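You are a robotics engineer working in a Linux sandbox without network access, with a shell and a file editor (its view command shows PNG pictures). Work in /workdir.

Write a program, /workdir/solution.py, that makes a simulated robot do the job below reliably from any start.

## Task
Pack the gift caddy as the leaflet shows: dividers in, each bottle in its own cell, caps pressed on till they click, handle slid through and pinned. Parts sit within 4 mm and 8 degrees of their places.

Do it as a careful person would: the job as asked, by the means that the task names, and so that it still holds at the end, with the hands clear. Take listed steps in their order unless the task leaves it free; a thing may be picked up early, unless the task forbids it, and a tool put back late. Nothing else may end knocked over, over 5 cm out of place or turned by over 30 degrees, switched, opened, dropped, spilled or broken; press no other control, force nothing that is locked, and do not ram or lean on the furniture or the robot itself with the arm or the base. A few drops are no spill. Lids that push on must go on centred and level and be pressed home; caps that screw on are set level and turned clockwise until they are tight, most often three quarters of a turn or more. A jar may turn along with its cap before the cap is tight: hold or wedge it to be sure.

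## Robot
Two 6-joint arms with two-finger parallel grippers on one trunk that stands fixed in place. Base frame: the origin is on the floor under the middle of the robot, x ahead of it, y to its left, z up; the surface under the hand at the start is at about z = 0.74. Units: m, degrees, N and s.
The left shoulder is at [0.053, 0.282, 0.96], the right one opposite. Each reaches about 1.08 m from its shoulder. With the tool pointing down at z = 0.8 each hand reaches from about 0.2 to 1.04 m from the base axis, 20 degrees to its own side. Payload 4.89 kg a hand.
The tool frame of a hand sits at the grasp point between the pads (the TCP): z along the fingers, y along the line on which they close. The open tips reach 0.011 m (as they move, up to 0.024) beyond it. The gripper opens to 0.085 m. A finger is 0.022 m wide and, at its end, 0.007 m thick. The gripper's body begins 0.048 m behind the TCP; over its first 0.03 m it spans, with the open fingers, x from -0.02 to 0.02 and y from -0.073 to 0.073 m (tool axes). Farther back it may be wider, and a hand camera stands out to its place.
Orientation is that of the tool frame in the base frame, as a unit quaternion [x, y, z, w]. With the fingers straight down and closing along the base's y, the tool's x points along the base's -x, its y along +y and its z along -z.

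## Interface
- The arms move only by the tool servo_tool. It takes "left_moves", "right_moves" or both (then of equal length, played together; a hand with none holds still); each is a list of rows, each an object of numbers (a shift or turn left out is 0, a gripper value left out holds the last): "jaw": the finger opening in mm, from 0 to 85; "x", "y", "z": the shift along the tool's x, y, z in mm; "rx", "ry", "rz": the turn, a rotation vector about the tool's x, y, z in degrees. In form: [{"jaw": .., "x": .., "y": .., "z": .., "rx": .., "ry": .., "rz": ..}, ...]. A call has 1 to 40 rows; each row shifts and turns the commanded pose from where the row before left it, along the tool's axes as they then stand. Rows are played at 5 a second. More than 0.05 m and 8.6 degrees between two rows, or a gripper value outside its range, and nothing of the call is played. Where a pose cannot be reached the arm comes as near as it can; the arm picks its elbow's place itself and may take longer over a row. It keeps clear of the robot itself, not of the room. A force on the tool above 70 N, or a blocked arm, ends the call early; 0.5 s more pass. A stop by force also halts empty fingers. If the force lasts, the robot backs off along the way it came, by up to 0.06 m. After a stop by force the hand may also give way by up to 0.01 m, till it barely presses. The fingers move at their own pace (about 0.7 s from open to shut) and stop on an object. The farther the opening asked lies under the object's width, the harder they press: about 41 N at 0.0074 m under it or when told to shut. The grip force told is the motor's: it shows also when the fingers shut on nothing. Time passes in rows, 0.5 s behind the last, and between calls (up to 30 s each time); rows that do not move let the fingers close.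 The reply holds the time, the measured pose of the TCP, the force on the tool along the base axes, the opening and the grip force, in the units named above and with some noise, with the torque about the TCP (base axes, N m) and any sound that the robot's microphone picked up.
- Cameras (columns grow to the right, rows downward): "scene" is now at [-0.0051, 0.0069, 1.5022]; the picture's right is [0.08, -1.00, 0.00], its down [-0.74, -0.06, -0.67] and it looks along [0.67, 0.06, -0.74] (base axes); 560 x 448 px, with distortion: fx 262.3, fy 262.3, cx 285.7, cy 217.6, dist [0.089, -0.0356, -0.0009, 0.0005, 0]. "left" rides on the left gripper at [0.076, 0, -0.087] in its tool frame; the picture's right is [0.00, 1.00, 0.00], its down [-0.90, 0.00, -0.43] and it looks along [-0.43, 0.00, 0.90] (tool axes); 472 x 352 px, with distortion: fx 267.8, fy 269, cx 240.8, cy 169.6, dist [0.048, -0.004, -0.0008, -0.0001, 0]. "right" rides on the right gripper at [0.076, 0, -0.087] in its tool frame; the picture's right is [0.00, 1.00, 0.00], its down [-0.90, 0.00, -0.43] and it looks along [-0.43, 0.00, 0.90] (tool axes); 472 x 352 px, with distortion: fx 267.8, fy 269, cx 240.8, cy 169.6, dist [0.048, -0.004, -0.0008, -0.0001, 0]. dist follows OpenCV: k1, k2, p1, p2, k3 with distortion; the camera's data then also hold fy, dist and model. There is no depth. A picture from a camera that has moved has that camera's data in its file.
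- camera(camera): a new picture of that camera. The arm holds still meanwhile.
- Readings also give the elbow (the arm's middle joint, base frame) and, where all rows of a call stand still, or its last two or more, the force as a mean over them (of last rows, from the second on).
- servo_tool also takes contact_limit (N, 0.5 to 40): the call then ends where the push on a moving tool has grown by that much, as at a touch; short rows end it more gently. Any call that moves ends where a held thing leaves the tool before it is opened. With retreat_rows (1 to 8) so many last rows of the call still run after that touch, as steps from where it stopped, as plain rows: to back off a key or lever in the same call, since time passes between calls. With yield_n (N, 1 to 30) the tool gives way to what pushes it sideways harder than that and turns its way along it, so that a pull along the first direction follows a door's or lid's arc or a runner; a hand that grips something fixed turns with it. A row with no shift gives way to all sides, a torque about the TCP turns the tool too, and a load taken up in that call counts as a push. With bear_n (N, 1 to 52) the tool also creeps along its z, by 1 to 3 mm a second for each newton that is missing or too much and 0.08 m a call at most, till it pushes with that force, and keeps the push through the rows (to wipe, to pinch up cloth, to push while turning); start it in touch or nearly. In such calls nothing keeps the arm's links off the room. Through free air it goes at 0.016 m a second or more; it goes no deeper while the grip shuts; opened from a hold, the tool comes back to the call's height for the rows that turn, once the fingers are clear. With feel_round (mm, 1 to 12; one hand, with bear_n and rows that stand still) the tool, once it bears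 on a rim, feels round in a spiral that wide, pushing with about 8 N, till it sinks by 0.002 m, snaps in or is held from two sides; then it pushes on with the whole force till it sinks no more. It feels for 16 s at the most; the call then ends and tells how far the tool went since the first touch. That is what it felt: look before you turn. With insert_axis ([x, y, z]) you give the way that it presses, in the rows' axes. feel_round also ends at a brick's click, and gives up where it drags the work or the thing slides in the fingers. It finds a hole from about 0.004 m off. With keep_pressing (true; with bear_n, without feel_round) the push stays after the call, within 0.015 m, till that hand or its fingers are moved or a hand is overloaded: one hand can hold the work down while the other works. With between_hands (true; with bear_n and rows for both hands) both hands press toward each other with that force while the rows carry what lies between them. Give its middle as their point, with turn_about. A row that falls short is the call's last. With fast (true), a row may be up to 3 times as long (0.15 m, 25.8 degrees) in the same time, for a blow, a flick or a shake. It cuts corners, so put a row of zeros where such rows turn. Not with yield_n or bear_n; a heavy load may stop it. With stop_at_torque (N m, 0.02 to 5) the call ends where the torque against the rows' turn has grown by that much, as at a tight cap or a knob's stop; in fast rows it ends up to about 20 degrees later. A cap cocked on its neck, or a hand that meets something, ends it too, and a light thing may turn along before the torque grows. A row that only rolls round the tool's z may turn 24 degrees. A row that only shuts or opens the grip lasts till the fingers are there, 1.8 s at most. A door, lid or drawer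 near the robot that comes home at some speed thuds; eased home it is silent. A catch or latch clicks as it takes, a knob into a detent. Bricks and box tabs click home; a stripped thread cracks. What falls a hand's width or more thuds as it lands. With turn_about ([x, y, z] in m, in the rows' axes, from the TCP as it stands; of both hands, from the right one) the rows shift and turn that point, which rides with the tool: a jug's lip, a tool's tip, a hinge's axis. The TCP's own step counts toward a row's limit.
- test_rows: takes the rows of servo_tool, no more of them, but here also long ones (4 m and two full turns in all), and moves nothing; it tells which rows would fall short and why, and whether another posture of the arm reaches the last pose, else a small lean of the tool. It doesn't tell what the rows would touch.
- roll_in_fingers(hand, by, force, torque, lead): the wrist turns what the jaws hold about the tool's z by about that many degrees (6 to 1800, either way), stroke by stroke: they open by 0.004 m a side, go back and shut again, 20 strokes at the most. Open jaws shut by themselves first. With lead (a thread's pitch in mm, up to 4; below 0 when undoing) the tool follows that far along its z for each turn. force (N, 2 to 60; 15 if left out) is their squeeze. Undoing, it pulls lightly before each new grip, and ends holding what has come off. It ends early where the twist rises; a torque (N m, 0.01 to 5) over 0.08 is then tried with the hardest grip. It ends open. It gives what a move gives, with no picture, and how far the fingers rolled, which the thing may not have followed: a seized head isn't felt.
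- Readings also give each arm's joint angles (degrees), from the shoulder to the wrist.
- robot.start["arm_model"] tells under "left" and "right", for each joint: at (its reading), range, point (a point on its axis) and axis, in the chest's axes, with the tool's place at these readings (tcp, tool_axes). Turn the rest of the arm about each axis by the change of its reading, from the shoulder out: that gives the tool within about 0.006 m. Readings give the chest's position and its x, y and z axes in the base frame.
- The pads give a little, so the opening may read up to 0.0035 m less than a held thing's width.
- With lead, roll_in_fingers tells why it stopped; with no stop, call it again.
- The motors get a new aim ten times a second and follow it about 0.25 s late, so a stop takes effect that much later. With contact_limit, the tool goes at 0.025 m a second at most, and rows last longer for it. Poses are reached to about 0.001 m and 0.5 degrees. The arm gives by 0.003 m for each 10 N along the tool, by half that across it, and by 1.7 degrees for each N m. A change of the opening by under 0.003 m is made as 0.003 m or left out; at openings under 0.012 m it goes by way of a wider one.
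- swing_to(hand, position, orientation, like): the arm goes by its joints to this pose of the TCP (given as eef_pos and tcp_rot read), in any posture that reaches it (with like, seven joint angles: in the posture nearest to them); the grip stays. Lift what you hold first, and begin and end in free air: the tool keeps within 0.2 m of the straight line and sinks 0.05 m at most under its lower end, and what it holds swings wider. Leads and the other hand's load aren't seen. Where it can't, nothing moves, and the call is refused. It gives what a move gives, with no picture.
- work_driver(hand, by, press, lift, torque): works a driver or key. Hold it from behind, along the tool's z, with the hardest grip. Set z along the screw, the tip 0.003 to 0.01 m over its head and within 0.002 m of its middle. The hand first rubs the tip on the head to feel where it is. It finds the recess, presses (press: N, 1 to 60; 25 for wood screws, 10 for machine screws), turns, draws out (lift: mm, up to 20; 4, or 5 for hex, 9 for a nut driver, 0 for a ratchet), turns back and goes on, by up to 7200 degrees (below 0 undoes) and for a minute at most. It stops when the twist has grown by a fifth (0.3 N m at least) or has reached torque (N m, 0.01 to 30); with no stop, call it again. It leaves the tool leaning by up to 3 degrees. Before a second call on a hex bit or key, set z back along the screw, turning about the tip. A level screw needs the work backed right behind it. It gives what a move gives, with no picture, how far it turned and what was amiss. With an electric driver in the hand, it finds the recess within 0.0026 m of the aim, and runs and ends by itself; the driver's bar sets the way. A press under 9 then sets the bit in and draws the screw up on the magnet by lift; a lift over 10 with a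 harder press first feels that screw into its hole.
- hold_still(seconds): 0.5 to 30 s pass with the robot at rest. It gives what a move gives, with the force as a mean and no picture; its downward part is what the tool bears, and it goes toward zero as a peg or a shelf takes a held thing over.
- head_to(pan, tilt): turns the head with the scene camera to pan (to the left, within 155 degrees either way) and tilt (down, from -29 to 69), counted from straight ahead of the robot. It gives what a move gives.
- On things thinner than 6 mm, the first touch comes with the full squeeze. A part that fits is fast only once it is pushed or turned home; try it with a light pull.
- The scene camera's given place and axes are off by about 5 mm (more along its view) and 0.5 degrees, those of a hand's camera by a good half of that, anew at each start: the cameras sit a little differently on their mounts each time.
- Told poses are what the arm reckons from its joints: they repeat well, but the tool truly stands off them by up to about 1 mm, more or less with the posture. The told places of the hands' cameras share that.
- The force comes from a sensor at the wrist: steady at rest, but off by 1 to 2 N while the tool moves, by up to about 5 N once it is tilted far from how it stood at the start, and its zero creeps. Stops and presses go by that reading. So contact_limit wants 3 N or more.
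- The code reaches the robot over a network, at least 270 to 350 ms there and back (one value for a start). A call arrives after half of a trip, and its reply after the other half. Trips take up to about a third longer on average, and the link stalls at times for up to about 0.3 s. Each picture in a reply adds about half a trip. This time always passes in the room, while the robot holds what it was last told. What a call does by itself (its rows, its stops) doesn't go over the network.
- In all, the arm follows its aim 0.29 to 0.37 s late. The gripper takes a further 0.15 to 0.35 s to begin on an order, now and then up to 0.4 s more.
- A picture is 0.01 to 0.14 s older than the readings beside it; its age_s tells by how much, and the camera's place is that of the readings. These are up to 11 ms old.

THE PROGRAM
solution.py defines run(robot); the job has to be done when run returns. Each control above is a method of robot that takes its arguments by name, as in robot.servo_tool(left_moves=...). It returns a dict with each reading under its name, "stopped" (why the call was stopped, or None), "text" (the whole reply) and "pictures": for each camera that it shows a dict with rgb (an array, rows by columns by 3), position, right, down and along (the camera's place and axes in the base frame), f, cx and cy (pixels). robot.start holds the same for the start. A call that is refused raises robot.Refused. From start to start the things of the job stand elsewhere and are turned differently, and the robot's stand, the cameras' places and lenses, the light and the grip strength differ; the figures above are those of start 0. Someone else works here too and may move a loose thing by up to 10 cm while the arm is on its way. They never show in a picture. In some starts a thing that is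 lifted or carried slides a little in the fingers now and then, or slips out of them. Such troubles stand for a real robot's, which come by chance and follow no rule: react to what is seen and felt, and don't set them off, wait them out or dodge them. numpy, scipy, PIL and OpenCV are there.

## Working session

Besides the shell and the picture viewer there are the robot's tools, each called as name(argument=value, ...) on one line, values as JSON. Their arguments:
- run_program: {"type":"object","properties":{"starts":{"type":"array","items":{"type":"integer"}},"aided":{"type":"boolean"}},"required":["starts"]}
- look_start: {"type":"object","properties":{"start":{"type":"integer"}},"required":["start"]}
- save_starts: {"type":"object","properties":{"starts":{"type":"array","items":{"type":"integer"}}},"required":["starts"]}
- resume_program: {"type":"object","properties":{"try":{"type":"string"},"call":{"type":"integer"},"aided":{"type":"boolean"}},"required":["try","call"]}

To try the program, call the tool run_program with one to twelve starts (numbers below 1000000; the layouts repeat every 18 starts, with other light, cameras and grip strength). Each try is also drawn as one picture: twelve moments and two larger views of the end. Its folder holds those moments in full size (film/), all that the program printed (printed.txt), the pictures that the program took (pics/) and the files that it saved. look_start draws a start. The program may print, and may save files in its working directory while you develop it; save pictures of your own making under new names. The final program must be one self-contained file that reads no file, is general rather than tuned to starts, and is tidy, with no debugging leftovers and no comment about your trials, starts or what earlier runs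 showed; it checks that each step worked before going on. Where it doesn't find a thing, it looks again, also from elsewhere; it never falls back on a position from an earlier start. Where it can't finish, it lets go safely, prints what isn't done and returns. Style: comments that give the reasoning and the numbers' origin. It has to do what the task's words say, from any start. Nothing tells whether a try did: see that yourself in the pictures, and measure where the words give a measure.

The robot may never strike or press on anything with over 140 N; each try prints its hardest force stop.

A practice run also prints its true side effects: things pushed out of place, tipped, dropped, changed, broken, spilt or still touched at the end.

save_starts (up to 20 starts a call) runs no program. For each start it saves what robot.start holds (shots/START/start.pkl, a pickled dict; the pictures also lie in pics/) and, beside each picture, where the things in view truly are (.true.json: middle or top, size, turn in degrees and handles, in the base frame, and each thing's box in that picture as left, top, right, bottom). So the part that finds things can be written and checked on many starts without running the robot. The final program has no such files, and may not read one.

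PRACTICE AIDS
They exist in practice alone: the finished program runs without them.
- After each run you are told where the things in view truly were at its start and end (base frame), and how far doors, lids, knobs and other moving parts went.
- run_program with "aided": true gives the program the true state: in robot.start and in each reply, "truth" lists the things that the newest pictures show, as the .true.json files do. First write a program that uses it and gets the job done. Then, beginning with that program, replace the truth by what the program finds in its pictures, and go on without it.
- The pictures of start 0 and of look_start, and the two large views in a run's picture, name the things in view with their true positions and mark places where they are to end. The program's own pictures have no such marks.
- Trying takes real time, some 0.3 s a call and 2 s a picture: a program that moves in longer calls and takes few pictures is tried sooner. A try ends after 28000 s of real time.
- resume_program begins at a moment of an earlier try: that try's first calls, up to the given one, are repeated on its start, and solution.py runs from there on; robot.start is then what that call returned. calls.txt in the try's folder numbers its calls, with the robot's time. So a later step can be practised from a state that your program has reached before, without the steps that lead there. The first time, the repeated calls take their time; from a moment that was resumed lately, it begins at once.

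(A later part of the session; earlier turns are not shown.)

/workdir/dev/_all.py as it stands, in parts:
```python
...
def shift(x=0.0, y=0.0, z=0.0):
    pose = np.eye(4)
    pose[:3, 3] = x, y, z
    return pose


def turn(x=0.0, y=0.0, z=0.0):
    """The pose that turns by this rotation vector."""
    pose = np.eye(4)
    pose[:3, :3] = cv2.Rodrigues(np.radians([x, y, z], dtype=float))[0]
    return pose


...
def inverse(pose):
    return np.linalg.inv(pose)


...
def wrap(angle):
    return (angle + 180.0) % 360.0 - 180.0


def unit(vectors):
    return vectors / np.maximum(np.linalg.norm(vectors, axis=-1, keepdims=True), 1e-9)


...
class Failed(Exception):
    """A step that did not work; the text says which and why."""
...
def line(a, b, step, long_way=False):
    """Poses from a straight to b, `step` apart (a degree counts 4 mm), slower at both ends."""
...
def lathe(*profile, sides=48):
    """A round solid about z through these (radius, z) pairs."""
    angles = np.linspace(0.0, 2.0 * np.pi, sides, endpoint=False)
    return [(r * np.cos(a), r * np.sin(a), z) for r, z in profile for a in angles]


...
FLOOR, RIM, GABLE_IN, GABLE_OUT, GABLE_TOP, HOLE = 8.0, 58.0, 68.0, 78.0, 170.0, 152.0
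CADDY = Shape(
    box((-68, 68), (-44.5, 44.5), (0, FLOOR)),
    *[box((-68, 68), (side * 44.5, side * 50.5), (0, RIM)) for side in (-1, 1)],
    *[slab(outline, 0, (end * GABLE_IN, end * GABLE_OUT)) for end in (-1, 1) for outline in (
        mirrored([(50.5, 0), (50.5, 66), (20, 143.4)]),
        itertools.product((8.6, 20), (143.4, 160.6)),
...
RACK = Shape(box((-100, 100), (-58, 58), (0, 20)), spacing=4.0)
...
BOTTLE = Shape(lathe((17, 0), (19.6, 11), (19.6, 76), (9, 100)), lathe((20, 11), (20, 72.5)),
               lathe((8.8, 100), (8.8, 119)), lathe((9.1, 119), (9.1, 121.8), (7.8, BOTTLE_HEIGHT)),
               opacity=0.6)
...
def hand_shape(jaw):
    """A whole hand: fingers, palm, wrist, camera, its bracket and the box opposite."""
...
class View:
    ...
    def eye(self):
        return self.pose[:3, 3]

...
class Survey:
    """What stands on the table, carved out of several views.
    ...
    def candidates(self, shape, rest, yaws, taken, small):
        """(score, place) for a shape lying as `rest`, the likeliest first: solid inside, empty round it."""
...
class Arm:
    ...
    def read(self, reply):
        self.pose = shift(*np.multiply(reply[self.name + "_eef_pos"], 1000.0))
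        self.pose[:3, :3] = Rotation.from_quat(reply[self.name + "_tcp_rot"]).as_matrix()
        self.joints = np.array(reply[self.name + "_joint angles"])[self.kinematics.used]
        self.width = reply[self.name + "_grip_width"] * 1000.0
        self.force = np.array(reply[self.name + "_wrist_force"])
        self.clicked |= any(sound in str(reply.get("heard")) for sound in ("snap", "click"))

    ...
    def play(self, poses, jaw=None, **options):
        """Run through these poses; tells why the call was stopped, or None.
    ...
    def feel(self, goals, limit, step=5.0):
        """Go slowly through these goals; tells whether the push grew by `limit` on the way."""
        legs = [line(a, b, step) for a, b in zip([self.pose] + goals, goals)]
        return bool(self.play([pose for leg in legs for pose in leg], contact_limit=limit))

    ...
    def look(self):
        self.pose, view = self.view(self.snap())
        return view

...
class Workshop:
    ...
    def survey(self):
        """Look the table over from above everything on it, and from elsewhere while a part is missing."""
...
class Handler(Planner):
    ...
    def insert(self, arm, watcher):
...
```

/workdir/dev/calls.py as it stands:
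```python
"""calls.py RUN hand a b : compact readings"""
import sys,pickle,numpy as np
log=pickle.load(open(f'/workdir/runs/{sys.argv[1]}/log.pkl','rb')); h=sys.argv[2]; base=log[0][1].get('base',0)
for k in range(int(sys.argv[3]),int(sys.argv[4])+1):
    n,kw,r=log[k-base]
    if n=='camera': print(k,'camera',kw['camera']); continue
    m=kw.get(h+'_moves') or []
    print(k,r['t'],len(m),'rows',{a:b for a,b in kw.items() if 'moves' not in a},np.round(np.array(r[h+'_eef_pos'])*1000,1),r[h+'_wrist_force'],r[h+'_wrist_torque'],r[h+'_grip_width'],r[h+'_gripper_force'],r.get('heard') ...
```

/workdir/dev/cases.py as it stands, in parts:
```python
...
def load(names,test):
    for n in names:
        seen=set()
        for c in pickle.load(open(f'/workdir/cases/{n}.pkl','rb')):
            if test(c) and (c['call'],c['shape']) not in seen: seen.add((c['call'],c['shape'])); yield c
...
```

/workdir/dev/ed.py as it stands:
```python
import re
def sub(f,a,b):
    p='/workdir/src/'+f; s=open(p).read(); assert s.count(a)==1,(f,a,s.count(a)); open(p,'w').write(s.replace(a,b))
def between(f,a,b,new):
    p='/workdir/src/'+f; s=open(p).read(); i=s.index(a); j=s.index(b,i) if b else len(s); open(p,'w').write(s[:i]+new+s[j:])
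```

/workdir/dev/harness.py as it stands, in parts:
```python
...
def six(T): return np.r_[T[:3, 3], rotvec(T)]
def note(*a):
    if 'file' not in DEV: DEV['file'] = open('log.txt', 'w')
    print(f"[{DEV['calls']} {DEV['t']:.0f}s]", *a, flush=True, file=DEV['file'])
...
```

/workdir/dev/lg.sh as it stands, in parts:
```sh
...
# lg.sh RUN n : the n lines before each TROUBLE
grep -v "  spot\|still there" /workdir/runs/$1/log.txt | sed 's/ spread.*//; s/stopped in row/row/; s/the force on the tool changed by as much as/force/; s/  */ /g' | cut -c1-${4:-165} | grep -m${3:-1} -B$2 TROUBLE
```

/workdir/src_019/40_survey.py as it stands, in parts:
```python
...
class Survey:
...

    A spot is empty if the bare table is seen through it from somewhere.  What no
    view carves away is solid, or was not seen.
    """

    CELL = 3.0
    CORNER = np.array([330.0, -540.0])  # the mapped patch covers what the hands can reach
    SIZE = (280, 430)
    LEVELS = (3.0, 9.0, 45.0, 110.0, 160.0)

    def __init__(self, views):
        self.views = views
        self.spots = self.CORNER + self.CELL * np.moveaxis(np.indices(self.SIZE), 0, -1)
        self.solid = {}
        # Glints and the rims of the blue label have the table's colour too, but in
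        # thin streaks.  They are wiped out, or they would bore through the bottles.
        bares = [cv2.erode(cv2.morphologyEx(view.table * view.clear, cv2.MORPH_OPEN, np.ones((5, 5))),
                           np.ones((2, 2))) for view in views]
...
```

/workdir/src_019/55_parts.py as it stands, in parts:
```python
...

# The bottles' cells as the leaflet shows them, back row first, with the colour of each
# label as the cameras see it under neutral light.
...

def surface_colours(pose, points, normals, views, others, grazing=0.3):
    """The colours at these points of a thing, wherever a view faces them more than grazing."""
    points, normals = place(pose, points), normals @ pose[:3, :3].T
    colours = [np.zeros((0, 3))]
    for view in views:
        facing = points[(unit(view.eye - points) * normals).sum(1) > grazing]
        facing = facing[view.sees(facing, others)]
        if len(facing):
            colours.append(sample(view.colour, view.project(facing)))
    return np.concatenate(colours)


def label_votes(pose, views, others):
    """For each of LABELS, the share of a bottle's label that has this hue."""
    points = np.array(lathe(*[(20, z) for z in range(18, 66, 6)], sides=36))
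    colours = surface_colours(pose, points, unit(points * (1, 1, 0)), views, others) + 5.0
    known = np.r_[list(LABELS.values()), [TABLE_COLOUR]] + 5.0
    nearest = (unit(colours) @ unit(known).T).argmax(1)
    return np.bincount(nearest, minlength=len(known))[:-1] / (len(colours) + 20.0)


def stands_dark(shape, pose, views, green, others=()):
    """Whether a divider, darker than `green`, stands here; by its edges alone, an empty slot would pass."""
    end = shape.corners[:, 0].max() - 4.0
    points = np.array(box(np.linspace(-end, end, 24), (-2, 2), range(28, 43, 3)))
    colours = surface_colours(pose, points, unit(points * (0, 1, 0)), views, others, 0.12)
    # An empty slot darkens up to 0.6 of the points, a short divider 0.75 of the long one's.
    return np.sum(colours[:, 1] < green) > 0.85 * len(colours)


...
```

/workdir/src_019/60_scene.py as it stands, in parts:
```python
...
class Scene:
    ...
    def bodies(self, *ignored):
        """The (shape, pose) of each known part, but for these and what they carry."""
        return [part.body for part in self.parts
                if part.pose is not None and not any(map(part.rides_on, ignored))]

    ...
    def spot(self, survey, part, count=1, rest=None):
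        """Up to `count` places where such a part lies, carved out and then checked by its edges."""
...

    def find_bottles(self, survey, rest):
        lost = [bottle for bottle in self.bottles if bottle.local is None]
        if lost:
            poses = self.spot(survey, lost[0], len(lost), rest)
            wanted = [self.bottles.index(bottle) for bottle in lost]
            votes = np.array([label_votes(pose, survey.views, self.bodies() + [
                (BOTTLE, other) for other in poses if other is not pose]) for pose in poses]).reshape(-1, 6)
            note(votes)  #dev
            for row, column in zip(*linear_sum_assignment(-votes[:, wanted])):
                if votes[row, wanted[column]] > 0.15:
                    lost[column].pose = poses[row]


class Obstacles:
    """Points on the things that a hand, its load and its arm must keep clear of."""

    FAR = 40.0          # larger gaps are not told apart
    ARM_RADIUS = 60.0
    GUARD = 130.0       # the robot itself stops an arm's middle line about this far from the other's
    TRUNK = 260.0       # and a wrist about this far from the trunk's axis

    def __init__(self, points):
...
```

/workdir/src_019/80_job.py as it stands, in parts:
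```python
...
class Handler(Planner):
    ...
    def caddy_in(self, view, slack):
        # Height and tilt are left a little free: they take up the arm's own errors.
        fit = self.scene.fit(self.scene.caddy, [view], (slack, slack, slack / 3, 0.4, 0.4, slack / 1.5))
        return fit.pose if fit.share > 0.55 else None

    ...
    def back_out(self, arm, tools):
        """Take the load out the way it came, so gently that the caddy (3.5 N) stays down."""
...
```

View /workdir/pics/a.png

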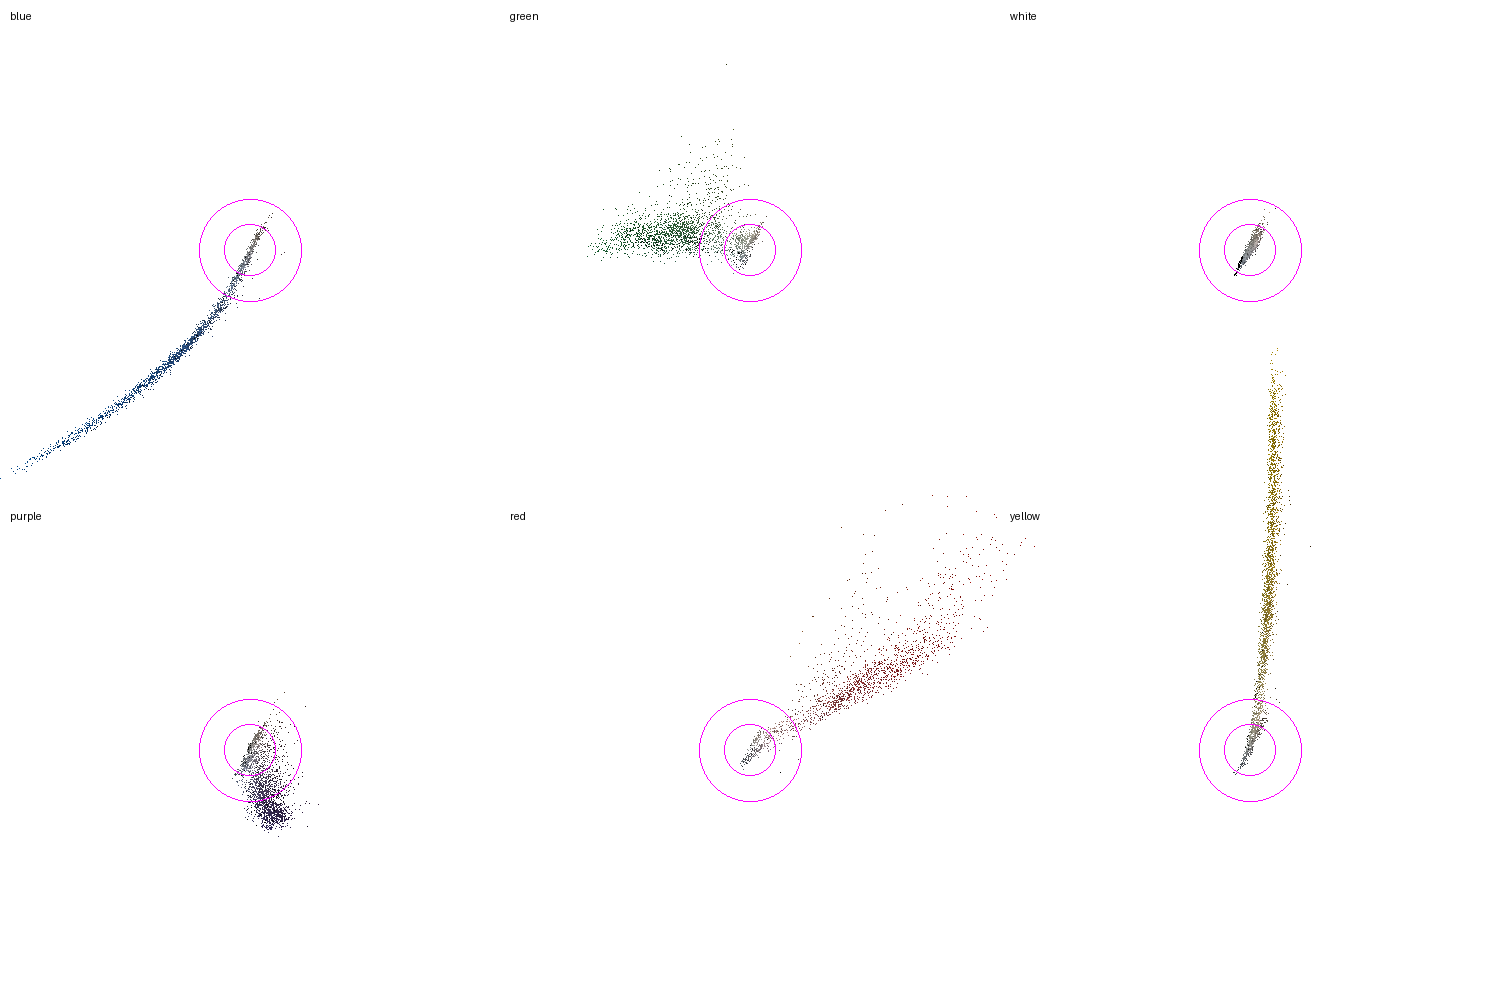

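```bash
cd /workdir/dev && cat > bot2.py <<'E'
from lib import *
D=pickle.load(open('/workdir/cases/bottles.pkl','rb'))
H=np.array([-132,168,0,-70,32,86.])
M=[]
for n,e in D.items():
    m=[]
    for c in e['cols']:
        l=np.log(c+10); z=(l[:,0]-l[:,1])/2**.5+1j*(l[:,0]+l[:,1]-2*l[:,2])/6**.5
        v=((np.abs(wrap(np.degrees(np.angle(z))[:,None]-H))<22)&(np.abs(z)[:,None]>0.2)).sum(0)/(len(c)+20); v[2]=(np.abs(z)<0.2).sum()/(len(c)+20); m.append(v)
    M.append(m)
M=np.array(M); print('min\n',M.min(0),'\nmax\n',M.max(0)); print(np.sort(M[:,3,3])[:6],min(len(c) for e in D.values() for c in e['cols']))
for name,levels in (('old',(3.,9.,45.,110.)),('all',(3.,9.,45.,82.,110.)),('82',(82.,)),('45+82',(45.,82.)),('82+110',(82.,110.))):
    tr=[];ranks=[];fa=[]
    for n,e in D.items():
        sv=Survey.__new__(Survey); sv.LEVELS=levels; sv.solid={k:v.astype(np.float32) for k,v in e['solid'].items()}; sv.spots=Survey.CORNER + Survey.CELL * np.moveaxis(np.indices(Survey.SIZE), 0, -1)
        sv.bulk=lambda t:iter([False])
        C=sv.candidates(BOTTLE,np.eye(4),[0],[((CADDY,RACK)[k],p) for k,p in e['taken']],False)
        P=np.array([c[1][:2,3] for c in C]); r=[]
        for p in e['poses']:
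            dd=np.linalg.norm(P-p[:2,3],axis=1); k=np.flatnonzero(dd<9)
            r.append(k[0] if len(k) else 999); tr.append(C[k[0]][0] if len(k) else 0)
        ranks.append(max(r))
    print(name,np.sort(tr)[:8],np.median(tr).round(2),np.sort(ranks)[-8:],flush=True)
E
python3 bot2.py
```

```text
min
 [[0.45 0.   0.01 0.   0.   0.  ]
 [0.   0.47 0.18 0.   0.   0.  ]
 [0.   0.   0.85 0.   0.   0.  ]
 [0.   0.   0.07 0.29 0.   0.  ]
 [0.   0.   0.   0.   0.44 0.  ]
 [0.   0.   0.02 0.   0.   0.49]] 
max
 [[0.86 0.   0.41 0.01 0.   0.  ]
 [0.01 0.77 0.36 0.   0.   0.04]
 [0.   0.   0.98 0.   0.   0.01]
 [0.01 0.   0.52 0.84 0.04 0.02]
 [0.   0.   0.36 0.   0.93 0.03]
 [0.   0.   0.39 0.   0.   0.93]]
[0.29 0.33 0.34 0.37 0.37 0.38] 79
old [0.21 0.38 0.43 0.46 0.51 0.51 0.52 0.54] 0.85 [ 5  5  5  5  5  5  6 40]
all [0.36 0.4  0.4  0.47 0.48 0.5  0.51 0.56] 0.84 [5 5 5 5 5 5 5 6]
82 [0.   0.26 0.27 0.44 0.49 0.51 0.56 0.58] 0.87 [  6   6   6   6   8  40  41 999]
45+82 [0.   0.   0.34 0.37 0.53 0.53 0.56 0.6 ] 0.82 [  5   6   6   6   6  11 999 999]
82+110 [0. 0. 0. 0. 0. 0. 0. 0.] 0.8 [  7   8 999 999 999 999 999 999]
```

```bash
cd /workdir && python3 - <<'E'
import sys; sys.path.insert(0,'dev')
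from ed import *
sub('40_survey.py','''    LEVELS = (3.0, 9.0, 45.0, 110.0, 160.0)
''','''    LEVELS = (3.0, 9.0, 45.0, 82.0, 110.0, 160.0)  # foot, small parts, label, shoulder, neck, gable
''')
between('55_parts.py',"# The bottles' cells as the leaflet","def surface_colours",'''# The bottles' cells as the leaflet shows them, back row first, and the hue of each label
# as label_votes measures it.
CELLS = {"blue": (-46.0, 23.2), "green": (0.0, 23.2), "white": (46.0, 23.2),
         "purple": (-46.0, -23.2), "red": (0.0, -23.2), "yellow": (46.0, -23.2)}
HUES = {"blue": -132.0, "green": 168.0, "purple": -70.0, "red": 32.0, "yellow": 86.0}


''')
between('55_parts.py',"def label_votes","def stands_dark",'''def label_votes(pose, views, others):
    """For each of CELLS, the share of a bottle's label that speaks for this colour."""
    points = np.array(lathe(*[(20, z) for z in range(18, 66, 6)], sides=36))
    red, green, blue = np.log(surface_colours(pose, points, unit(points * (1, 1, 0)), views, others) + 10.0).T
    # A glaring picture makes a colour paler, but leaves its hue.  Tinted white stays under 0.2.
    chroma = (red - green) / math.sqrt(2.0) + 1j * (red + green - 2.0 * blue) / math.sqrt(6.0)
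    hues, count = np.angle(chroma[np.abs(chroma) > 0.2], deg=True), len(chroma) + 20.0
    # Up to half of any label is a white panel.
    white = (len(chroma) - len(hues)) / count - 0.55
    return [np.sum(np.abs(wrap(hues - HUES[name])) < 22.0) / count if name in HUES else white for name in CELLS]


''')
between('60_scene.py',"    def find_bottles","class Obstacles",'''    def find_bottles(self, survey, rest):
        lost = [bottle for bottle in self.bottles if bottle.local is None]
        if lost:
            poses = self.spot(survey, lost[0], len(lost), rest)
            wanted = [self.bottles.index(bottle) for bottle in lost]
            votes = np.array([label_votes(pose, survey.views, self.bodies() + [
                (BOTTLE, other) for other in poses if other is not pose]) for pose in poses]).reshape(-1, 6)
            note(votes.round(2).tolist())  #dev
            # A label's own colour gets 0.3 and more, any other 0.05 at most.
            for row, column in zip(*linear_sum_assignment(-votes[:, wanted])):
                if votes[row, wanted[column]] > 0.15:
                    lost[column].pose = poses[row]


''')
E
grep -n LABELS src/*.py; F='s/ spread.*//; s/stopped in row/row/; s/the force on the tool changed by as much as/force/; s/  */ /g'; awk '/=== step 18/{f=1} f' runs/019_start55/log.txt | sed "$F" | cut -c1-130 | grep -v " spot " | head -62
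```

```text
[340 806s] === step 18
[340 806s] plan handle 3.8 left
[340 806s] travel left [954.6 478.9 828.9] room 20 h 185 False [0. 0.]
[342 812s] fit225 handle 0.98/261 moved [0.2 0.3 0. 0. 0. 0.1]
[345 818s] grasp [-0.2 0. 0.3 -0. -0.4 0. ] w 31.9 [0.3 0.3 0. ]
[346 820s] travel left [573.5 459.6 948.2] room 23 h 185 True [0. 0.]
[347 826s] lookout 0.43
[347 826s] travel right [478.1 164.4 971. ] room 40 h 185 False [0. 0.]
[349 831s] fit226 caddy 0.93/128 moved [ 2.9 0.1 -0.9 0.1 0.1 -0.1]
[350 831s] fit227 caddy 0.95/371 moved [-3.6 -0.1 0.5 -0.1 -0.1 0.1]
[350 831s] fit228 handle 0.90/381 moved [ 1.1 0.1 -1. -0. 0.3 0. ]
[350 831s] fit229 handle 0.90/384 moved [ 0.9 0.2 2.1 -0.1 0.5 0.1]
[350 831s] hold vs grip [-1. 0. 0.2 0. 0.3 -0. ]
[350 831s] off [-201.5 -0.2 33.5 0.2 0.1 0.4]
[353 837s] fit230 caddy 0.88/45 moved [-2. -0.4 -0.3 -0. -0.1 -0.5]
[354 837s] fit231 caddy 0.96/373 moved [-1.5 0.2 0.8 -0.1 0. 0.5]
[354 837s] fit232 handle 0.94/403 moved [-0.3 -0.1 0.2 -0. 0.2 -0. ]
[354 837s] fit233 handle 0.95/403 moved [-0.6 -0. 3.3 -0. 0.3 0. ]
[354 837s] hold vs grip [-0.8 0.1 -0.3 0. 0.5 0. ]
[354 837s] off [-181. -1.8 0.3 0.2 0.4 0.3]
[355 848s] stop left row 40 (left hand): force [-0.7 0.5 -0.7]
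[355 848s] end [-31.9 -0. 1. -0.4 -0.2 0.2] [-0.7 0.5 -0.7]
[356 849s] stop left row 3 (left hand): force w [-0.8 -2. 1.3]
[356 849s] end [-31.4 -0.4 0.7 0.1 -0.3 -0.4] [-0.8 -2. 1.3]
[357 851s] stop left row 4 (left hand): force w [ 0.5 0.5 -0.9]
[358 852s] stop left row 2 (left hand): force w [-0.9 1.3 1.7]
[359 854s] stop left row 3 (left hand): force w [ 0.4 1. -0.6]
[360 855s] TROUBLE the handle is stuck
[363 855s] travel left [ 450. 490. 1080.] room 40 h 185 False [0. 0.]
[363 855s] travel right [ 450. -490. 1080.] room 40 h 185 False [0. 0.]
[363 855s] travel right [ 450. -490. 1080.] room 40 h 185 False [0. 0.]
[364 860s] travel left [ 450. 490. 1080.] room 40 h 185 False [0. 0.]
[387 891s] fit234 caddy 0.90/1876 moved [-0.1 0.5 -0. -0. -0. 0.6]
[387 891s] fit235 rack 0.93/867 moved [ 0.3 0.9 0. 0. 0. -0. ]
[387 891s] fit236 pin 0.77/542 moved [0.1 0.9 0. 0. 0. 2.5]
[387 891s] fit237 handle 0.59/540 moved [-2.7 -1.7 -3.2 0. 0. 0. ]
[387 891s] fit238 handle 0.61/551 moved [12.1 -1.7 -3.1 0. 0. 0. ]
[387 891s] fit239 handle 0.44/572 moved [-4.9 -0.6 0. 0. 0. 0. ]
[387 891s] fit240 handle 0.37/518 moved [ 5.7 0.5 0. 0. 0. -0.1]
[387 891s] fit241 handle 0.40/551 moved [10.9 0.9 0. 0. 0. -0.1]
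[387 891s] fit242 handle 0.34/493 moved [10.2 -1. 0. 0. 0. -0. ]
[387 891s] fit243 handle 0.38/391 moved [ 9.2 0.9 0. 0. 0. -0.1]
[387 891s] fit244 handle 0.39/396 moved [ 8.7 -0.8 0. 0. 0. 0. ]
[387 891s] fit245 handle 0.41/426 moved [ 5.1 1. 0. 0. 0. -0.2]
[387 891s] fit246 handle 0.40/395 moved [10.6 -0.8 0. 0. 0. -0. ]
[387 891s] fit247 handle 0.41/415 moved [ 1.2 -2.3 0. 0. 0. 0.2]
[387 891s] fit248 handle 0.40/396 moved [ 9.4 2.4 0. 0. 0. -0.2]
[387 891s] fit249 handle 0.43/416 moved [10.2 -2.4 0. 0. 0. 0. ]
[387 891s] fit250 handle 0.42/403 moved [ 7.6 2.3 0. 0. 0. -0.1]
[387 891s] fit251 handle 0.43/641 moved [ 6.3 -0.4 0. 0. 0. -0.1]
[387 891s] fit252 handle 0.41/649 moved [ 5.2 0.4 0. 0. 0. -0. ]
[387 891s] fit253 handle 0.39/412 moved [ 5.5 1.1 0. 0. 0. -0.1]
[387 891s] fit254 handle 0.42/431 moved [ 1.6 -1.1 0. 0. 0. -0.1]
[387 891s] fit255 handle 0.38/505 moved [12.2 0.6 0. 0. 0. 0.1]
[387 891s] fit256 handle 0.38/496 moved [ 5.2 -0.6 0. 0. 0. -0. ]
[387 891s] fit257 handle 0.46/700 moved [ 4.5 1.4 0. 0. 0. -0.1]
[387 891s] fit258 handle 0.42/670 moved [ 4.9 -1.6 0. 0. 0. -0.2]
[387 891s] fit259 handle 0.45/576 moved [2.4 1.6 0. 0. 0. 0. ]
[387 891s] fit260 handle 0.41/547 moved [ 5.9 -1.2 0. 0. 0. 0.1]
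[387 891s] fit261 handle 0.38/476 moved [ 6.5 0.7 0. 0. 0. -0.2]
[387 891s] fit262 handle 0.38/469 moved [ 7.5 -0.9 0. 0. 0. -0.1]
[387 891s] fit263 handle 0.44/397 moved [ 5.9 -2.3 0. 0. 0. 0.1]
```

```bash
cd /workdir && python3 dev/calls.py 019_start55 left 351 360; python3 dev/pp.py 019_start55 3 353 354 361 362 f230 f232; grep -n "fit.*handle\|TROUBLE" runs/019_start55/log.txt | sed 's/ spread.*//' | grep -B3 "not in its place" | head -12
```

```text
351 835.0 6 rows {'fast': True} [573.7 453.  913. ] [0.2, 0.2, -0.5] [-0.01, 0.06, 0.0] 0.0319 41.8  
352 836.8 4 rows {'contact_limit': 8.0} [573.7 440.5 912.7] [0.3, 0.8, -0.7] [-0.09, 0.07, -0.03] 0.0319 42.1  
353 camera left
354 camera right
355 847.6 40 rows {'contact_limit': 5.0} [577.1 291.8 912. ] [-0.7, 0.5, -0.7] [-0.08, 0.11, -0.05] 0.0319 41.7  stopped in row 40 (left hand): the force
356 849.1 12 rows {'contact_limit': 5.0} [577.5 291.3 911.5] [-0.8, -2.0, 1.3] [-0.17, 0.15, -0.06] 0.0319 41.9  stopped in row 3 (left hand): the force 
357 850.8 38 rows {'contact_limit': 4.0} [577.9 298.9 911.3] [0.5, 0.5, -0.9] [-0.07, 0.08, -0.01] 0.0319 42.0  stopped in row 4 (left hand): the force 
358 852.1 36 rows {'contact_limit': 4.0} [577.6 299.  911.6] [-0.9, 1.3, 1.7] [-0.15, 0.06, -0.07] 0.0319 42.0  stopped in row 2 (left hand): the force 
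359 853.5 36 rows {'contact_limit': 4.0} [577.8 299.3 911.2] [0.4, 1.0, -0.6] [-0.09, 0.08, -0.01] 0.0319 42.3  stopped in row 3 (left hand): the force 
360 855.0 1 rows {} [577.9 299.  910.3] [0.4, 0.3, -0.2] [-0.04, 0.09, 0.0] 0.0407 0.0  
781:[456 1050s]     fit403 handle 0.64/591 moved [ 2.4 -1.3 -1.6 -0.  -0.   0. ]
788:[460 1062s]     fit406 handle 0.40/183 moved [ 1.  -1.7 -2.3 -0.  -0.   0. ]
789:[460 1062s]     fit407 handle 0.41/187 moved [16.7 -1.4 -2.4 -0.  -0.   0. ]
790:[460 1062s] TROUBLE the handle is not in its place
--
799:[487 1100s]     fit412 handle 0.63/594 moved [ 3.2 -1.2 -3.4 -0.  -0.  -0. ]
806:[491 1111s]     fit415 handle 0.43/197 moved [ 0.9 -1.4 -2.2  0.   0.   0. ]
807:[491 1111s]     fit416 handle 0.42/195 moved [16.4 -1.5 -2.2  0.   0.   0. ]
808:[491 1111s] TROUBLE the handle is not in its place
--
817:[518 1148s]     fit421 handle 0.64/588 moved [ 3.1 -1.1 -2.9  0.   0.   0. ]
824:[522 1160s]     fit424 handle 0.40/183 moved [ 0.7 -1.9 -2.3 -0.  -0.   0. ]
```

View /workdir/pics/a.png

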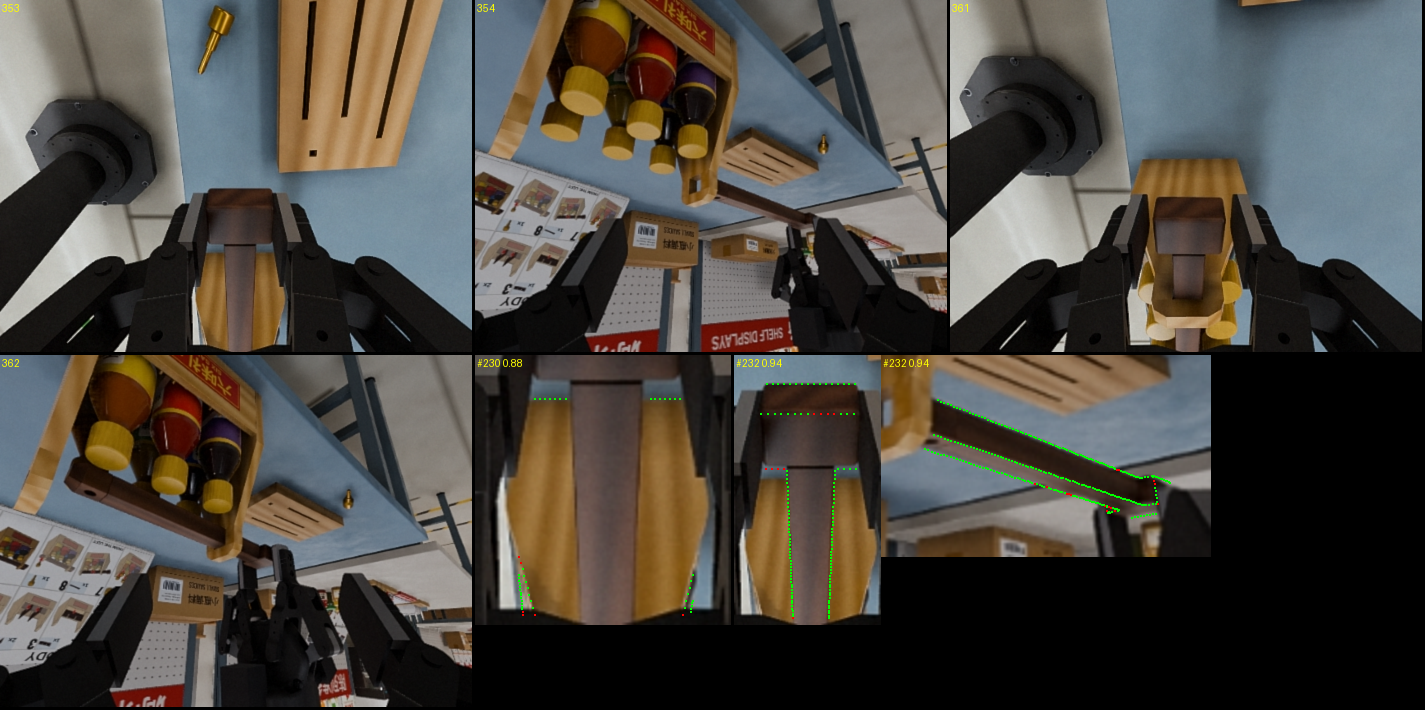

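```bash
cd /workdir && python3 - <<'E'
import glob,re
for f in sorted(glob.glob('runs/01[4589]_*/log.txt')):
    ls=open(f).read().split('\n'); on=False; out=[]
    for l in ls:
        if 'plan handle' in l: on=True
        if 'plan pin' in l and any('end' in o for o in out): break
        if on:
            l=re.sub(r' +',' ',l.split('spread')[0])
            m=re.search(r'caddy \S+/(\d+) moved \[(.*)\]',l)
            if m: v=m[2].split(); out.append(f'c{m[1]}({v[1]},{v[5]})')
            m=re.search(r' end \[(.*?)\]',l)
            if m: v=m[1].split(); out.append(f'end({v[0]},{v[1]},{v[2]})')
    k=[i for i,o in enumerate(out) if 'end' in o]
    if k: print(f.split('/')[1][1:].replace('_start','_'),*[o for i,o in enumerate(out[k[0]-4:k[-1]+1]) if i in(0,2,3) or 'end' in o])
E
```

```text
14_20 c130(0.5,0.) c85(-0.6,0.1) c423(1.4,-0.1) end(-1.6,-0.4,1.3)
14_22 c187(-0.5,-0.2) c135(-0.5,-0.1) c499(2.7,0.2) end(-47.7,-0.8,-1.) end(-1.9,-0.4,-0.5)
14_32 c174(-0.9,0.1) c148(-0.,0.) c392(0.,0.) end(-7.2,0.1,-0.4) end(-0.6,0.1,-0.5)
15_18 c177(1.1,0.2) c151(-0.3,-0.) c441(-0.5,0.1) end(0.2,-0.6,-0.3)
15_19 c126(-0.8,-0.3) c36(-0.2,-0.2) c428(2.9,0.2) end(-32.9,0.4,-0.7) end(-22.8,0.3,-0.8) end(-9.3,0.2,-0.6) end(-8.8,0.,-0.1)
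15_25 c131(0.1,-0.) c72(-0.5,0.2) c450(1.3,0.1) end(-4.3,1.,-1.1) end(-0.3,0.6,-0.5)
15_28 c140(-0.3,0.) c69(-0.4,0.2) c454(1.3,-0.2) end(2.9,-0.4,-0.4)
15_29 c203(0.4,-0.) c147(0.1,-0.1) c447(0.3,0.1) end(-31.6,0.7,-0.1) end(-1.9,0.6,0.1)
15_30 c184(0.1,-0.2) c168(0.,0.1) c411(-1.7,-0.1) end(0.4,-0.,-1.3)
15_31 c133(-0.,-0.2) c58(-0.4,-0.5) c467(-0.4,0.6) end(-6.4,0.7,0.5) end(-0.4,0.5,0.4)
15_33 c193(-0.2,0.2) c139(0.,-0.1) c447(1.,0.1) end(-1.7,0.2,-0.3)
15_34 c113(0.4,0.1) c34(-0.1,-0.1) c448(0.8,0.2) end(-7.1,-0.7,-0.9) end(-6.9,-0.6,-0.9) end(-8.6,-0.8,-0.6) end(-8.6,-0.7,-0.6) end(-16.9,-0.7,-1.3) end(-15.5,-0.2,0.) end(-54.7,0.6,-0.) end(-23.2,0.4,-0.1) end(-21.4,0.5,0.1) end(-14.,0.4,0.1) end(-13.4,-0.1,0.2)
15_35 c123(0.4,-0.1) c35(-1.6,-0.4) c355(1.7,0.3) end(-0.5,0.1,1.)
15_41 c133(0.8,0.) c74(0.2,0.1) c464(-1.,-0.1) end(-7.,-0.8,0.7) end(-8.,-0.9,0.5)
18_19 c119(0.,-0.2) c37(-0.2,-0.) c424(2.3,-0.3) end(-1.,-0.2,0.1)
18_34 c105(1.2,0.3) c28(-0.6,-0.8) c453(0.5,0.7) end(-0.6,-0.2,0.7)
18_35 c131(-0.1,-0.3) c39(-0.3,-0.3) c449(1.1,0.6) end(-40.5,0.3,-0.5) end(-35.2,0.,-1.1) end(-30.,0.8,-0.5) end(-29.3,-0.3,0.2) end(-23.6,-0.4,1.7) end(-23.5,-0.4,1.5)
18_36 c174(-0.3,-0.) c136(0.4,-0.) c460(0.4,0.1) end(-14.6,-0.3,0.3) end(-13.7,-0.6,0.4)
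18_38 c158(-0.9,-0.1) c128(0.5,0.1) c456(1.9,0.1) end(-26.2,0.7,-0.4) end(-7.,0.6,-0.7) end(-2.7,0.1,-1.)
18_39 c178(-0.1,0.1) c129(0.1,-0.) c519(0.2,0.) end(-16.7,-0.1,-0.5) end(-1.5,-0.3,-0.4)
18_40 c187(1.1,-0.1) c128(-0.2,0.1) c522(0.,-0.2) end(-27.6,0.8,-0.2) end(-13.,0.4,-1.3) end(-0.3,0.5,-0.4)
18_42 c193(0.5,0.1) c168(0.2,0.) c523(-0.2,-0.) end(-1.9,0.1,0.1)
18_44 c119(0.,0.2) c20(0.1,-0.3) c502(0.5,0.1) end(-83.4,-0.8,-0.5) end(-57.4,-0.3,-0.6) end(-57.7,-0.4,-1.1) end(-2.6,-0.8,-0.4)
18_45 c173(0.4,0.1) c129(0.1,-0.2) c512(0.8,0.1) end(-21.7,-0.9,-0.3) end(-7.9,-0.4,0.1) end(-6.8,0.4,-0.3)
18_48 c197(-0.3,0.) c122(-0.1,0.1) c401(-0.1,0.1) end(-20.,-0.3,-0.9) end(-15.6,0.3,-0.8) end(0.2,-0.4,-0.9)
18_49 c115(-0.5,0.) c66(0.,0.) c374(0.7,-0.2) end(-4.4,-0.4,0.8) end(-4.4,-0.4,0.4)
19_50 c192(-0.9,0.) c139(0.2,0.1) c392(0.3,0.) end(-1.8,-0.5,-0.8)
19_53 c103(-0.6,-0.2) c46(-1.,-0.1) c403(1.8,0.4) end(-34.,0.6,-1.) end(-22.9,0.,-1.4) end(-22.8,-0.3,-0.3)
19_55 c128(0.1,-0.1) c45(-0.4,-0.5) c373(0.2,0.5) end(-31.9,-0.,1.) end(-31.4,-0.4,0.7)
19_57 c188(1.4,0.1) c186(-0.2,0.) c519(-0.4,-0.2) end(-0.7,-1.2,0.)
19_58 c186(1.,0.) c135(-0.5,-0.) c504(0.5,0.) end(-2.1,0.1,-0.4)
19_59 c185(-0.2,0.) c126(-0.1,-0.1) c455(-1.,0.) end(-1.8,0.3,-0.1)
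19_61 c130(-0.1,-0.2) c80(-0.1,0.1) c481(2.1,-0.2) end(-1.8,-1.2,1.2)
19_64 c121(0.2,-0.1) c35(0.1,-0.6) c452(0.8,0.7) end(-36.4,-0.3,-0.9) end(-26.4,-0.9,0.) end(-27.5,-0.4,-0.8) end(-46.2,-0.9,-0.9) end(-36.6,-0.9,-0.5) end(-25.2,1.2,-0.3) end(-1.,1.1,0.1)
19_66 c187(-1.,-0.1) c129(-0.,0.) c439(0.4,-0.) end(-7.2,0.,2.3) end(-7.3,-0.1,2.3)
19_67 c101(0.3,0.4) c23(0.3,0.6) c447(0.3,-1.) end(-9.1,-1.3,0.) end(-9.2,-0.8,-0.3)
```

```bash
cd /workdir && python3 - <<'E'
import sys; sys.path.insert(0,'dev')
from ed import *
between('80_job.py','    def caddy_in(self','    def see_load','''    def caddy_in(self, view, slack):
        # Height and tilt are left a little free: they take up the arm's own errors.
        fit = self.scene.fit(self.scene.caddy, [view], (slack, slack, slack / 3, 0.4, 0.4, slack / 1.5))
        return fit if fit.share > 0.55 else None

    def views_of_caddy(self, arm, watcher, slack=6.0):
        """A picture from each hand; the caddy in both ties the second to the first."""
        caddy, views = self.scene.caddy, [arm.look()]
        fit = self.caddy_in(views[0], slack)
        if fit is None:
            raise Failed("the caddy is not where it was")
        # A mere glimpse shows that it is still there, but gets its heading wrong by half a degree.
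        if fit.count > 70:
            caddy.pose = fit.pose
        if watcher:
            view = watcher.look()
            view.hands.append((hand_shape(arm.jaw), arm.pose))
            fit = self.caddy_in(view, 6.0)
            if fit is not None:
                view.pose = caddy.pose @ inverse(fit.pose) @ view.pose
                views.append(view)
        return views

''')
between('80_job.py','    def back_out(self','    def see_seated','''    def thread(self, arm, tools):
        """Slide the handle from the gate through both gables; tells whether its tip got into the far one."""
        part, caddy = arm.load, self.scene.caddy.pose
        if arm.feel(tools[:2], part.kind.push, 2.0):
            return False
        inward, pivot = caddy[:3, 0], caddy @ shift(-(GABLE_IN + GABLE_OUT) / 2.0, 0.0, HOLE)
        # The tapered tip finds the far hole from 2 mm off.  Each of these swings moves it 3 to 4 mm.
        swings = [(1.3, 0), (-1.3, 0), (0, 1.3), (0, -1.3), (1.2, 1.2), (-1.2, -1.2), (1.2, -1.2), (-1.2, 1.2)]
        tool, swing = tools[1], np.eye(4)
        for _ in range(24):
            before = part.short_by
            near, home = (shift(*(max(before + more, 0.0) * inward)) @ tool for more in (-5.0, part.kind.beyond))
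            stopped = arm.play(line(arm.pose, near, 5.0) + line(near, home, 2.0), contact_limit=part.kind.push)
            note("  end", six(inverse(part.base.pose @ part.seat) @ part.pose), arm.force)  #dev
            stuck = part.short_by > before - 1.5
            if not stopped or part.short_by < 3.0 or stuck and (part.short_by < part.kind.enough or not swings):
                break
            # At a stop the hand gives way to the hole, which shows the better line to go on along.
            tool = shift(*(arm.pose - tool)[:3, 3]) @ tool
            if stuck:
                undone, swing = inverse(swing), pivot @ turn(0.0, *swings.pop(0)) @ inverse(pivot)
                tool = shift(*(-5.0 * inward)) @ swing @ undone @ tool
                arm.feel([tool], part.kind.push + 1.0, 2.5)
                tool = shift(*(inward * ((arm.pose - tool)[:3, 3] @ inward))) @ tool
                stopped = part.short_by
        return part.short_by < part.kind.enough

''')
E
echo
```

```text
(no output)
```

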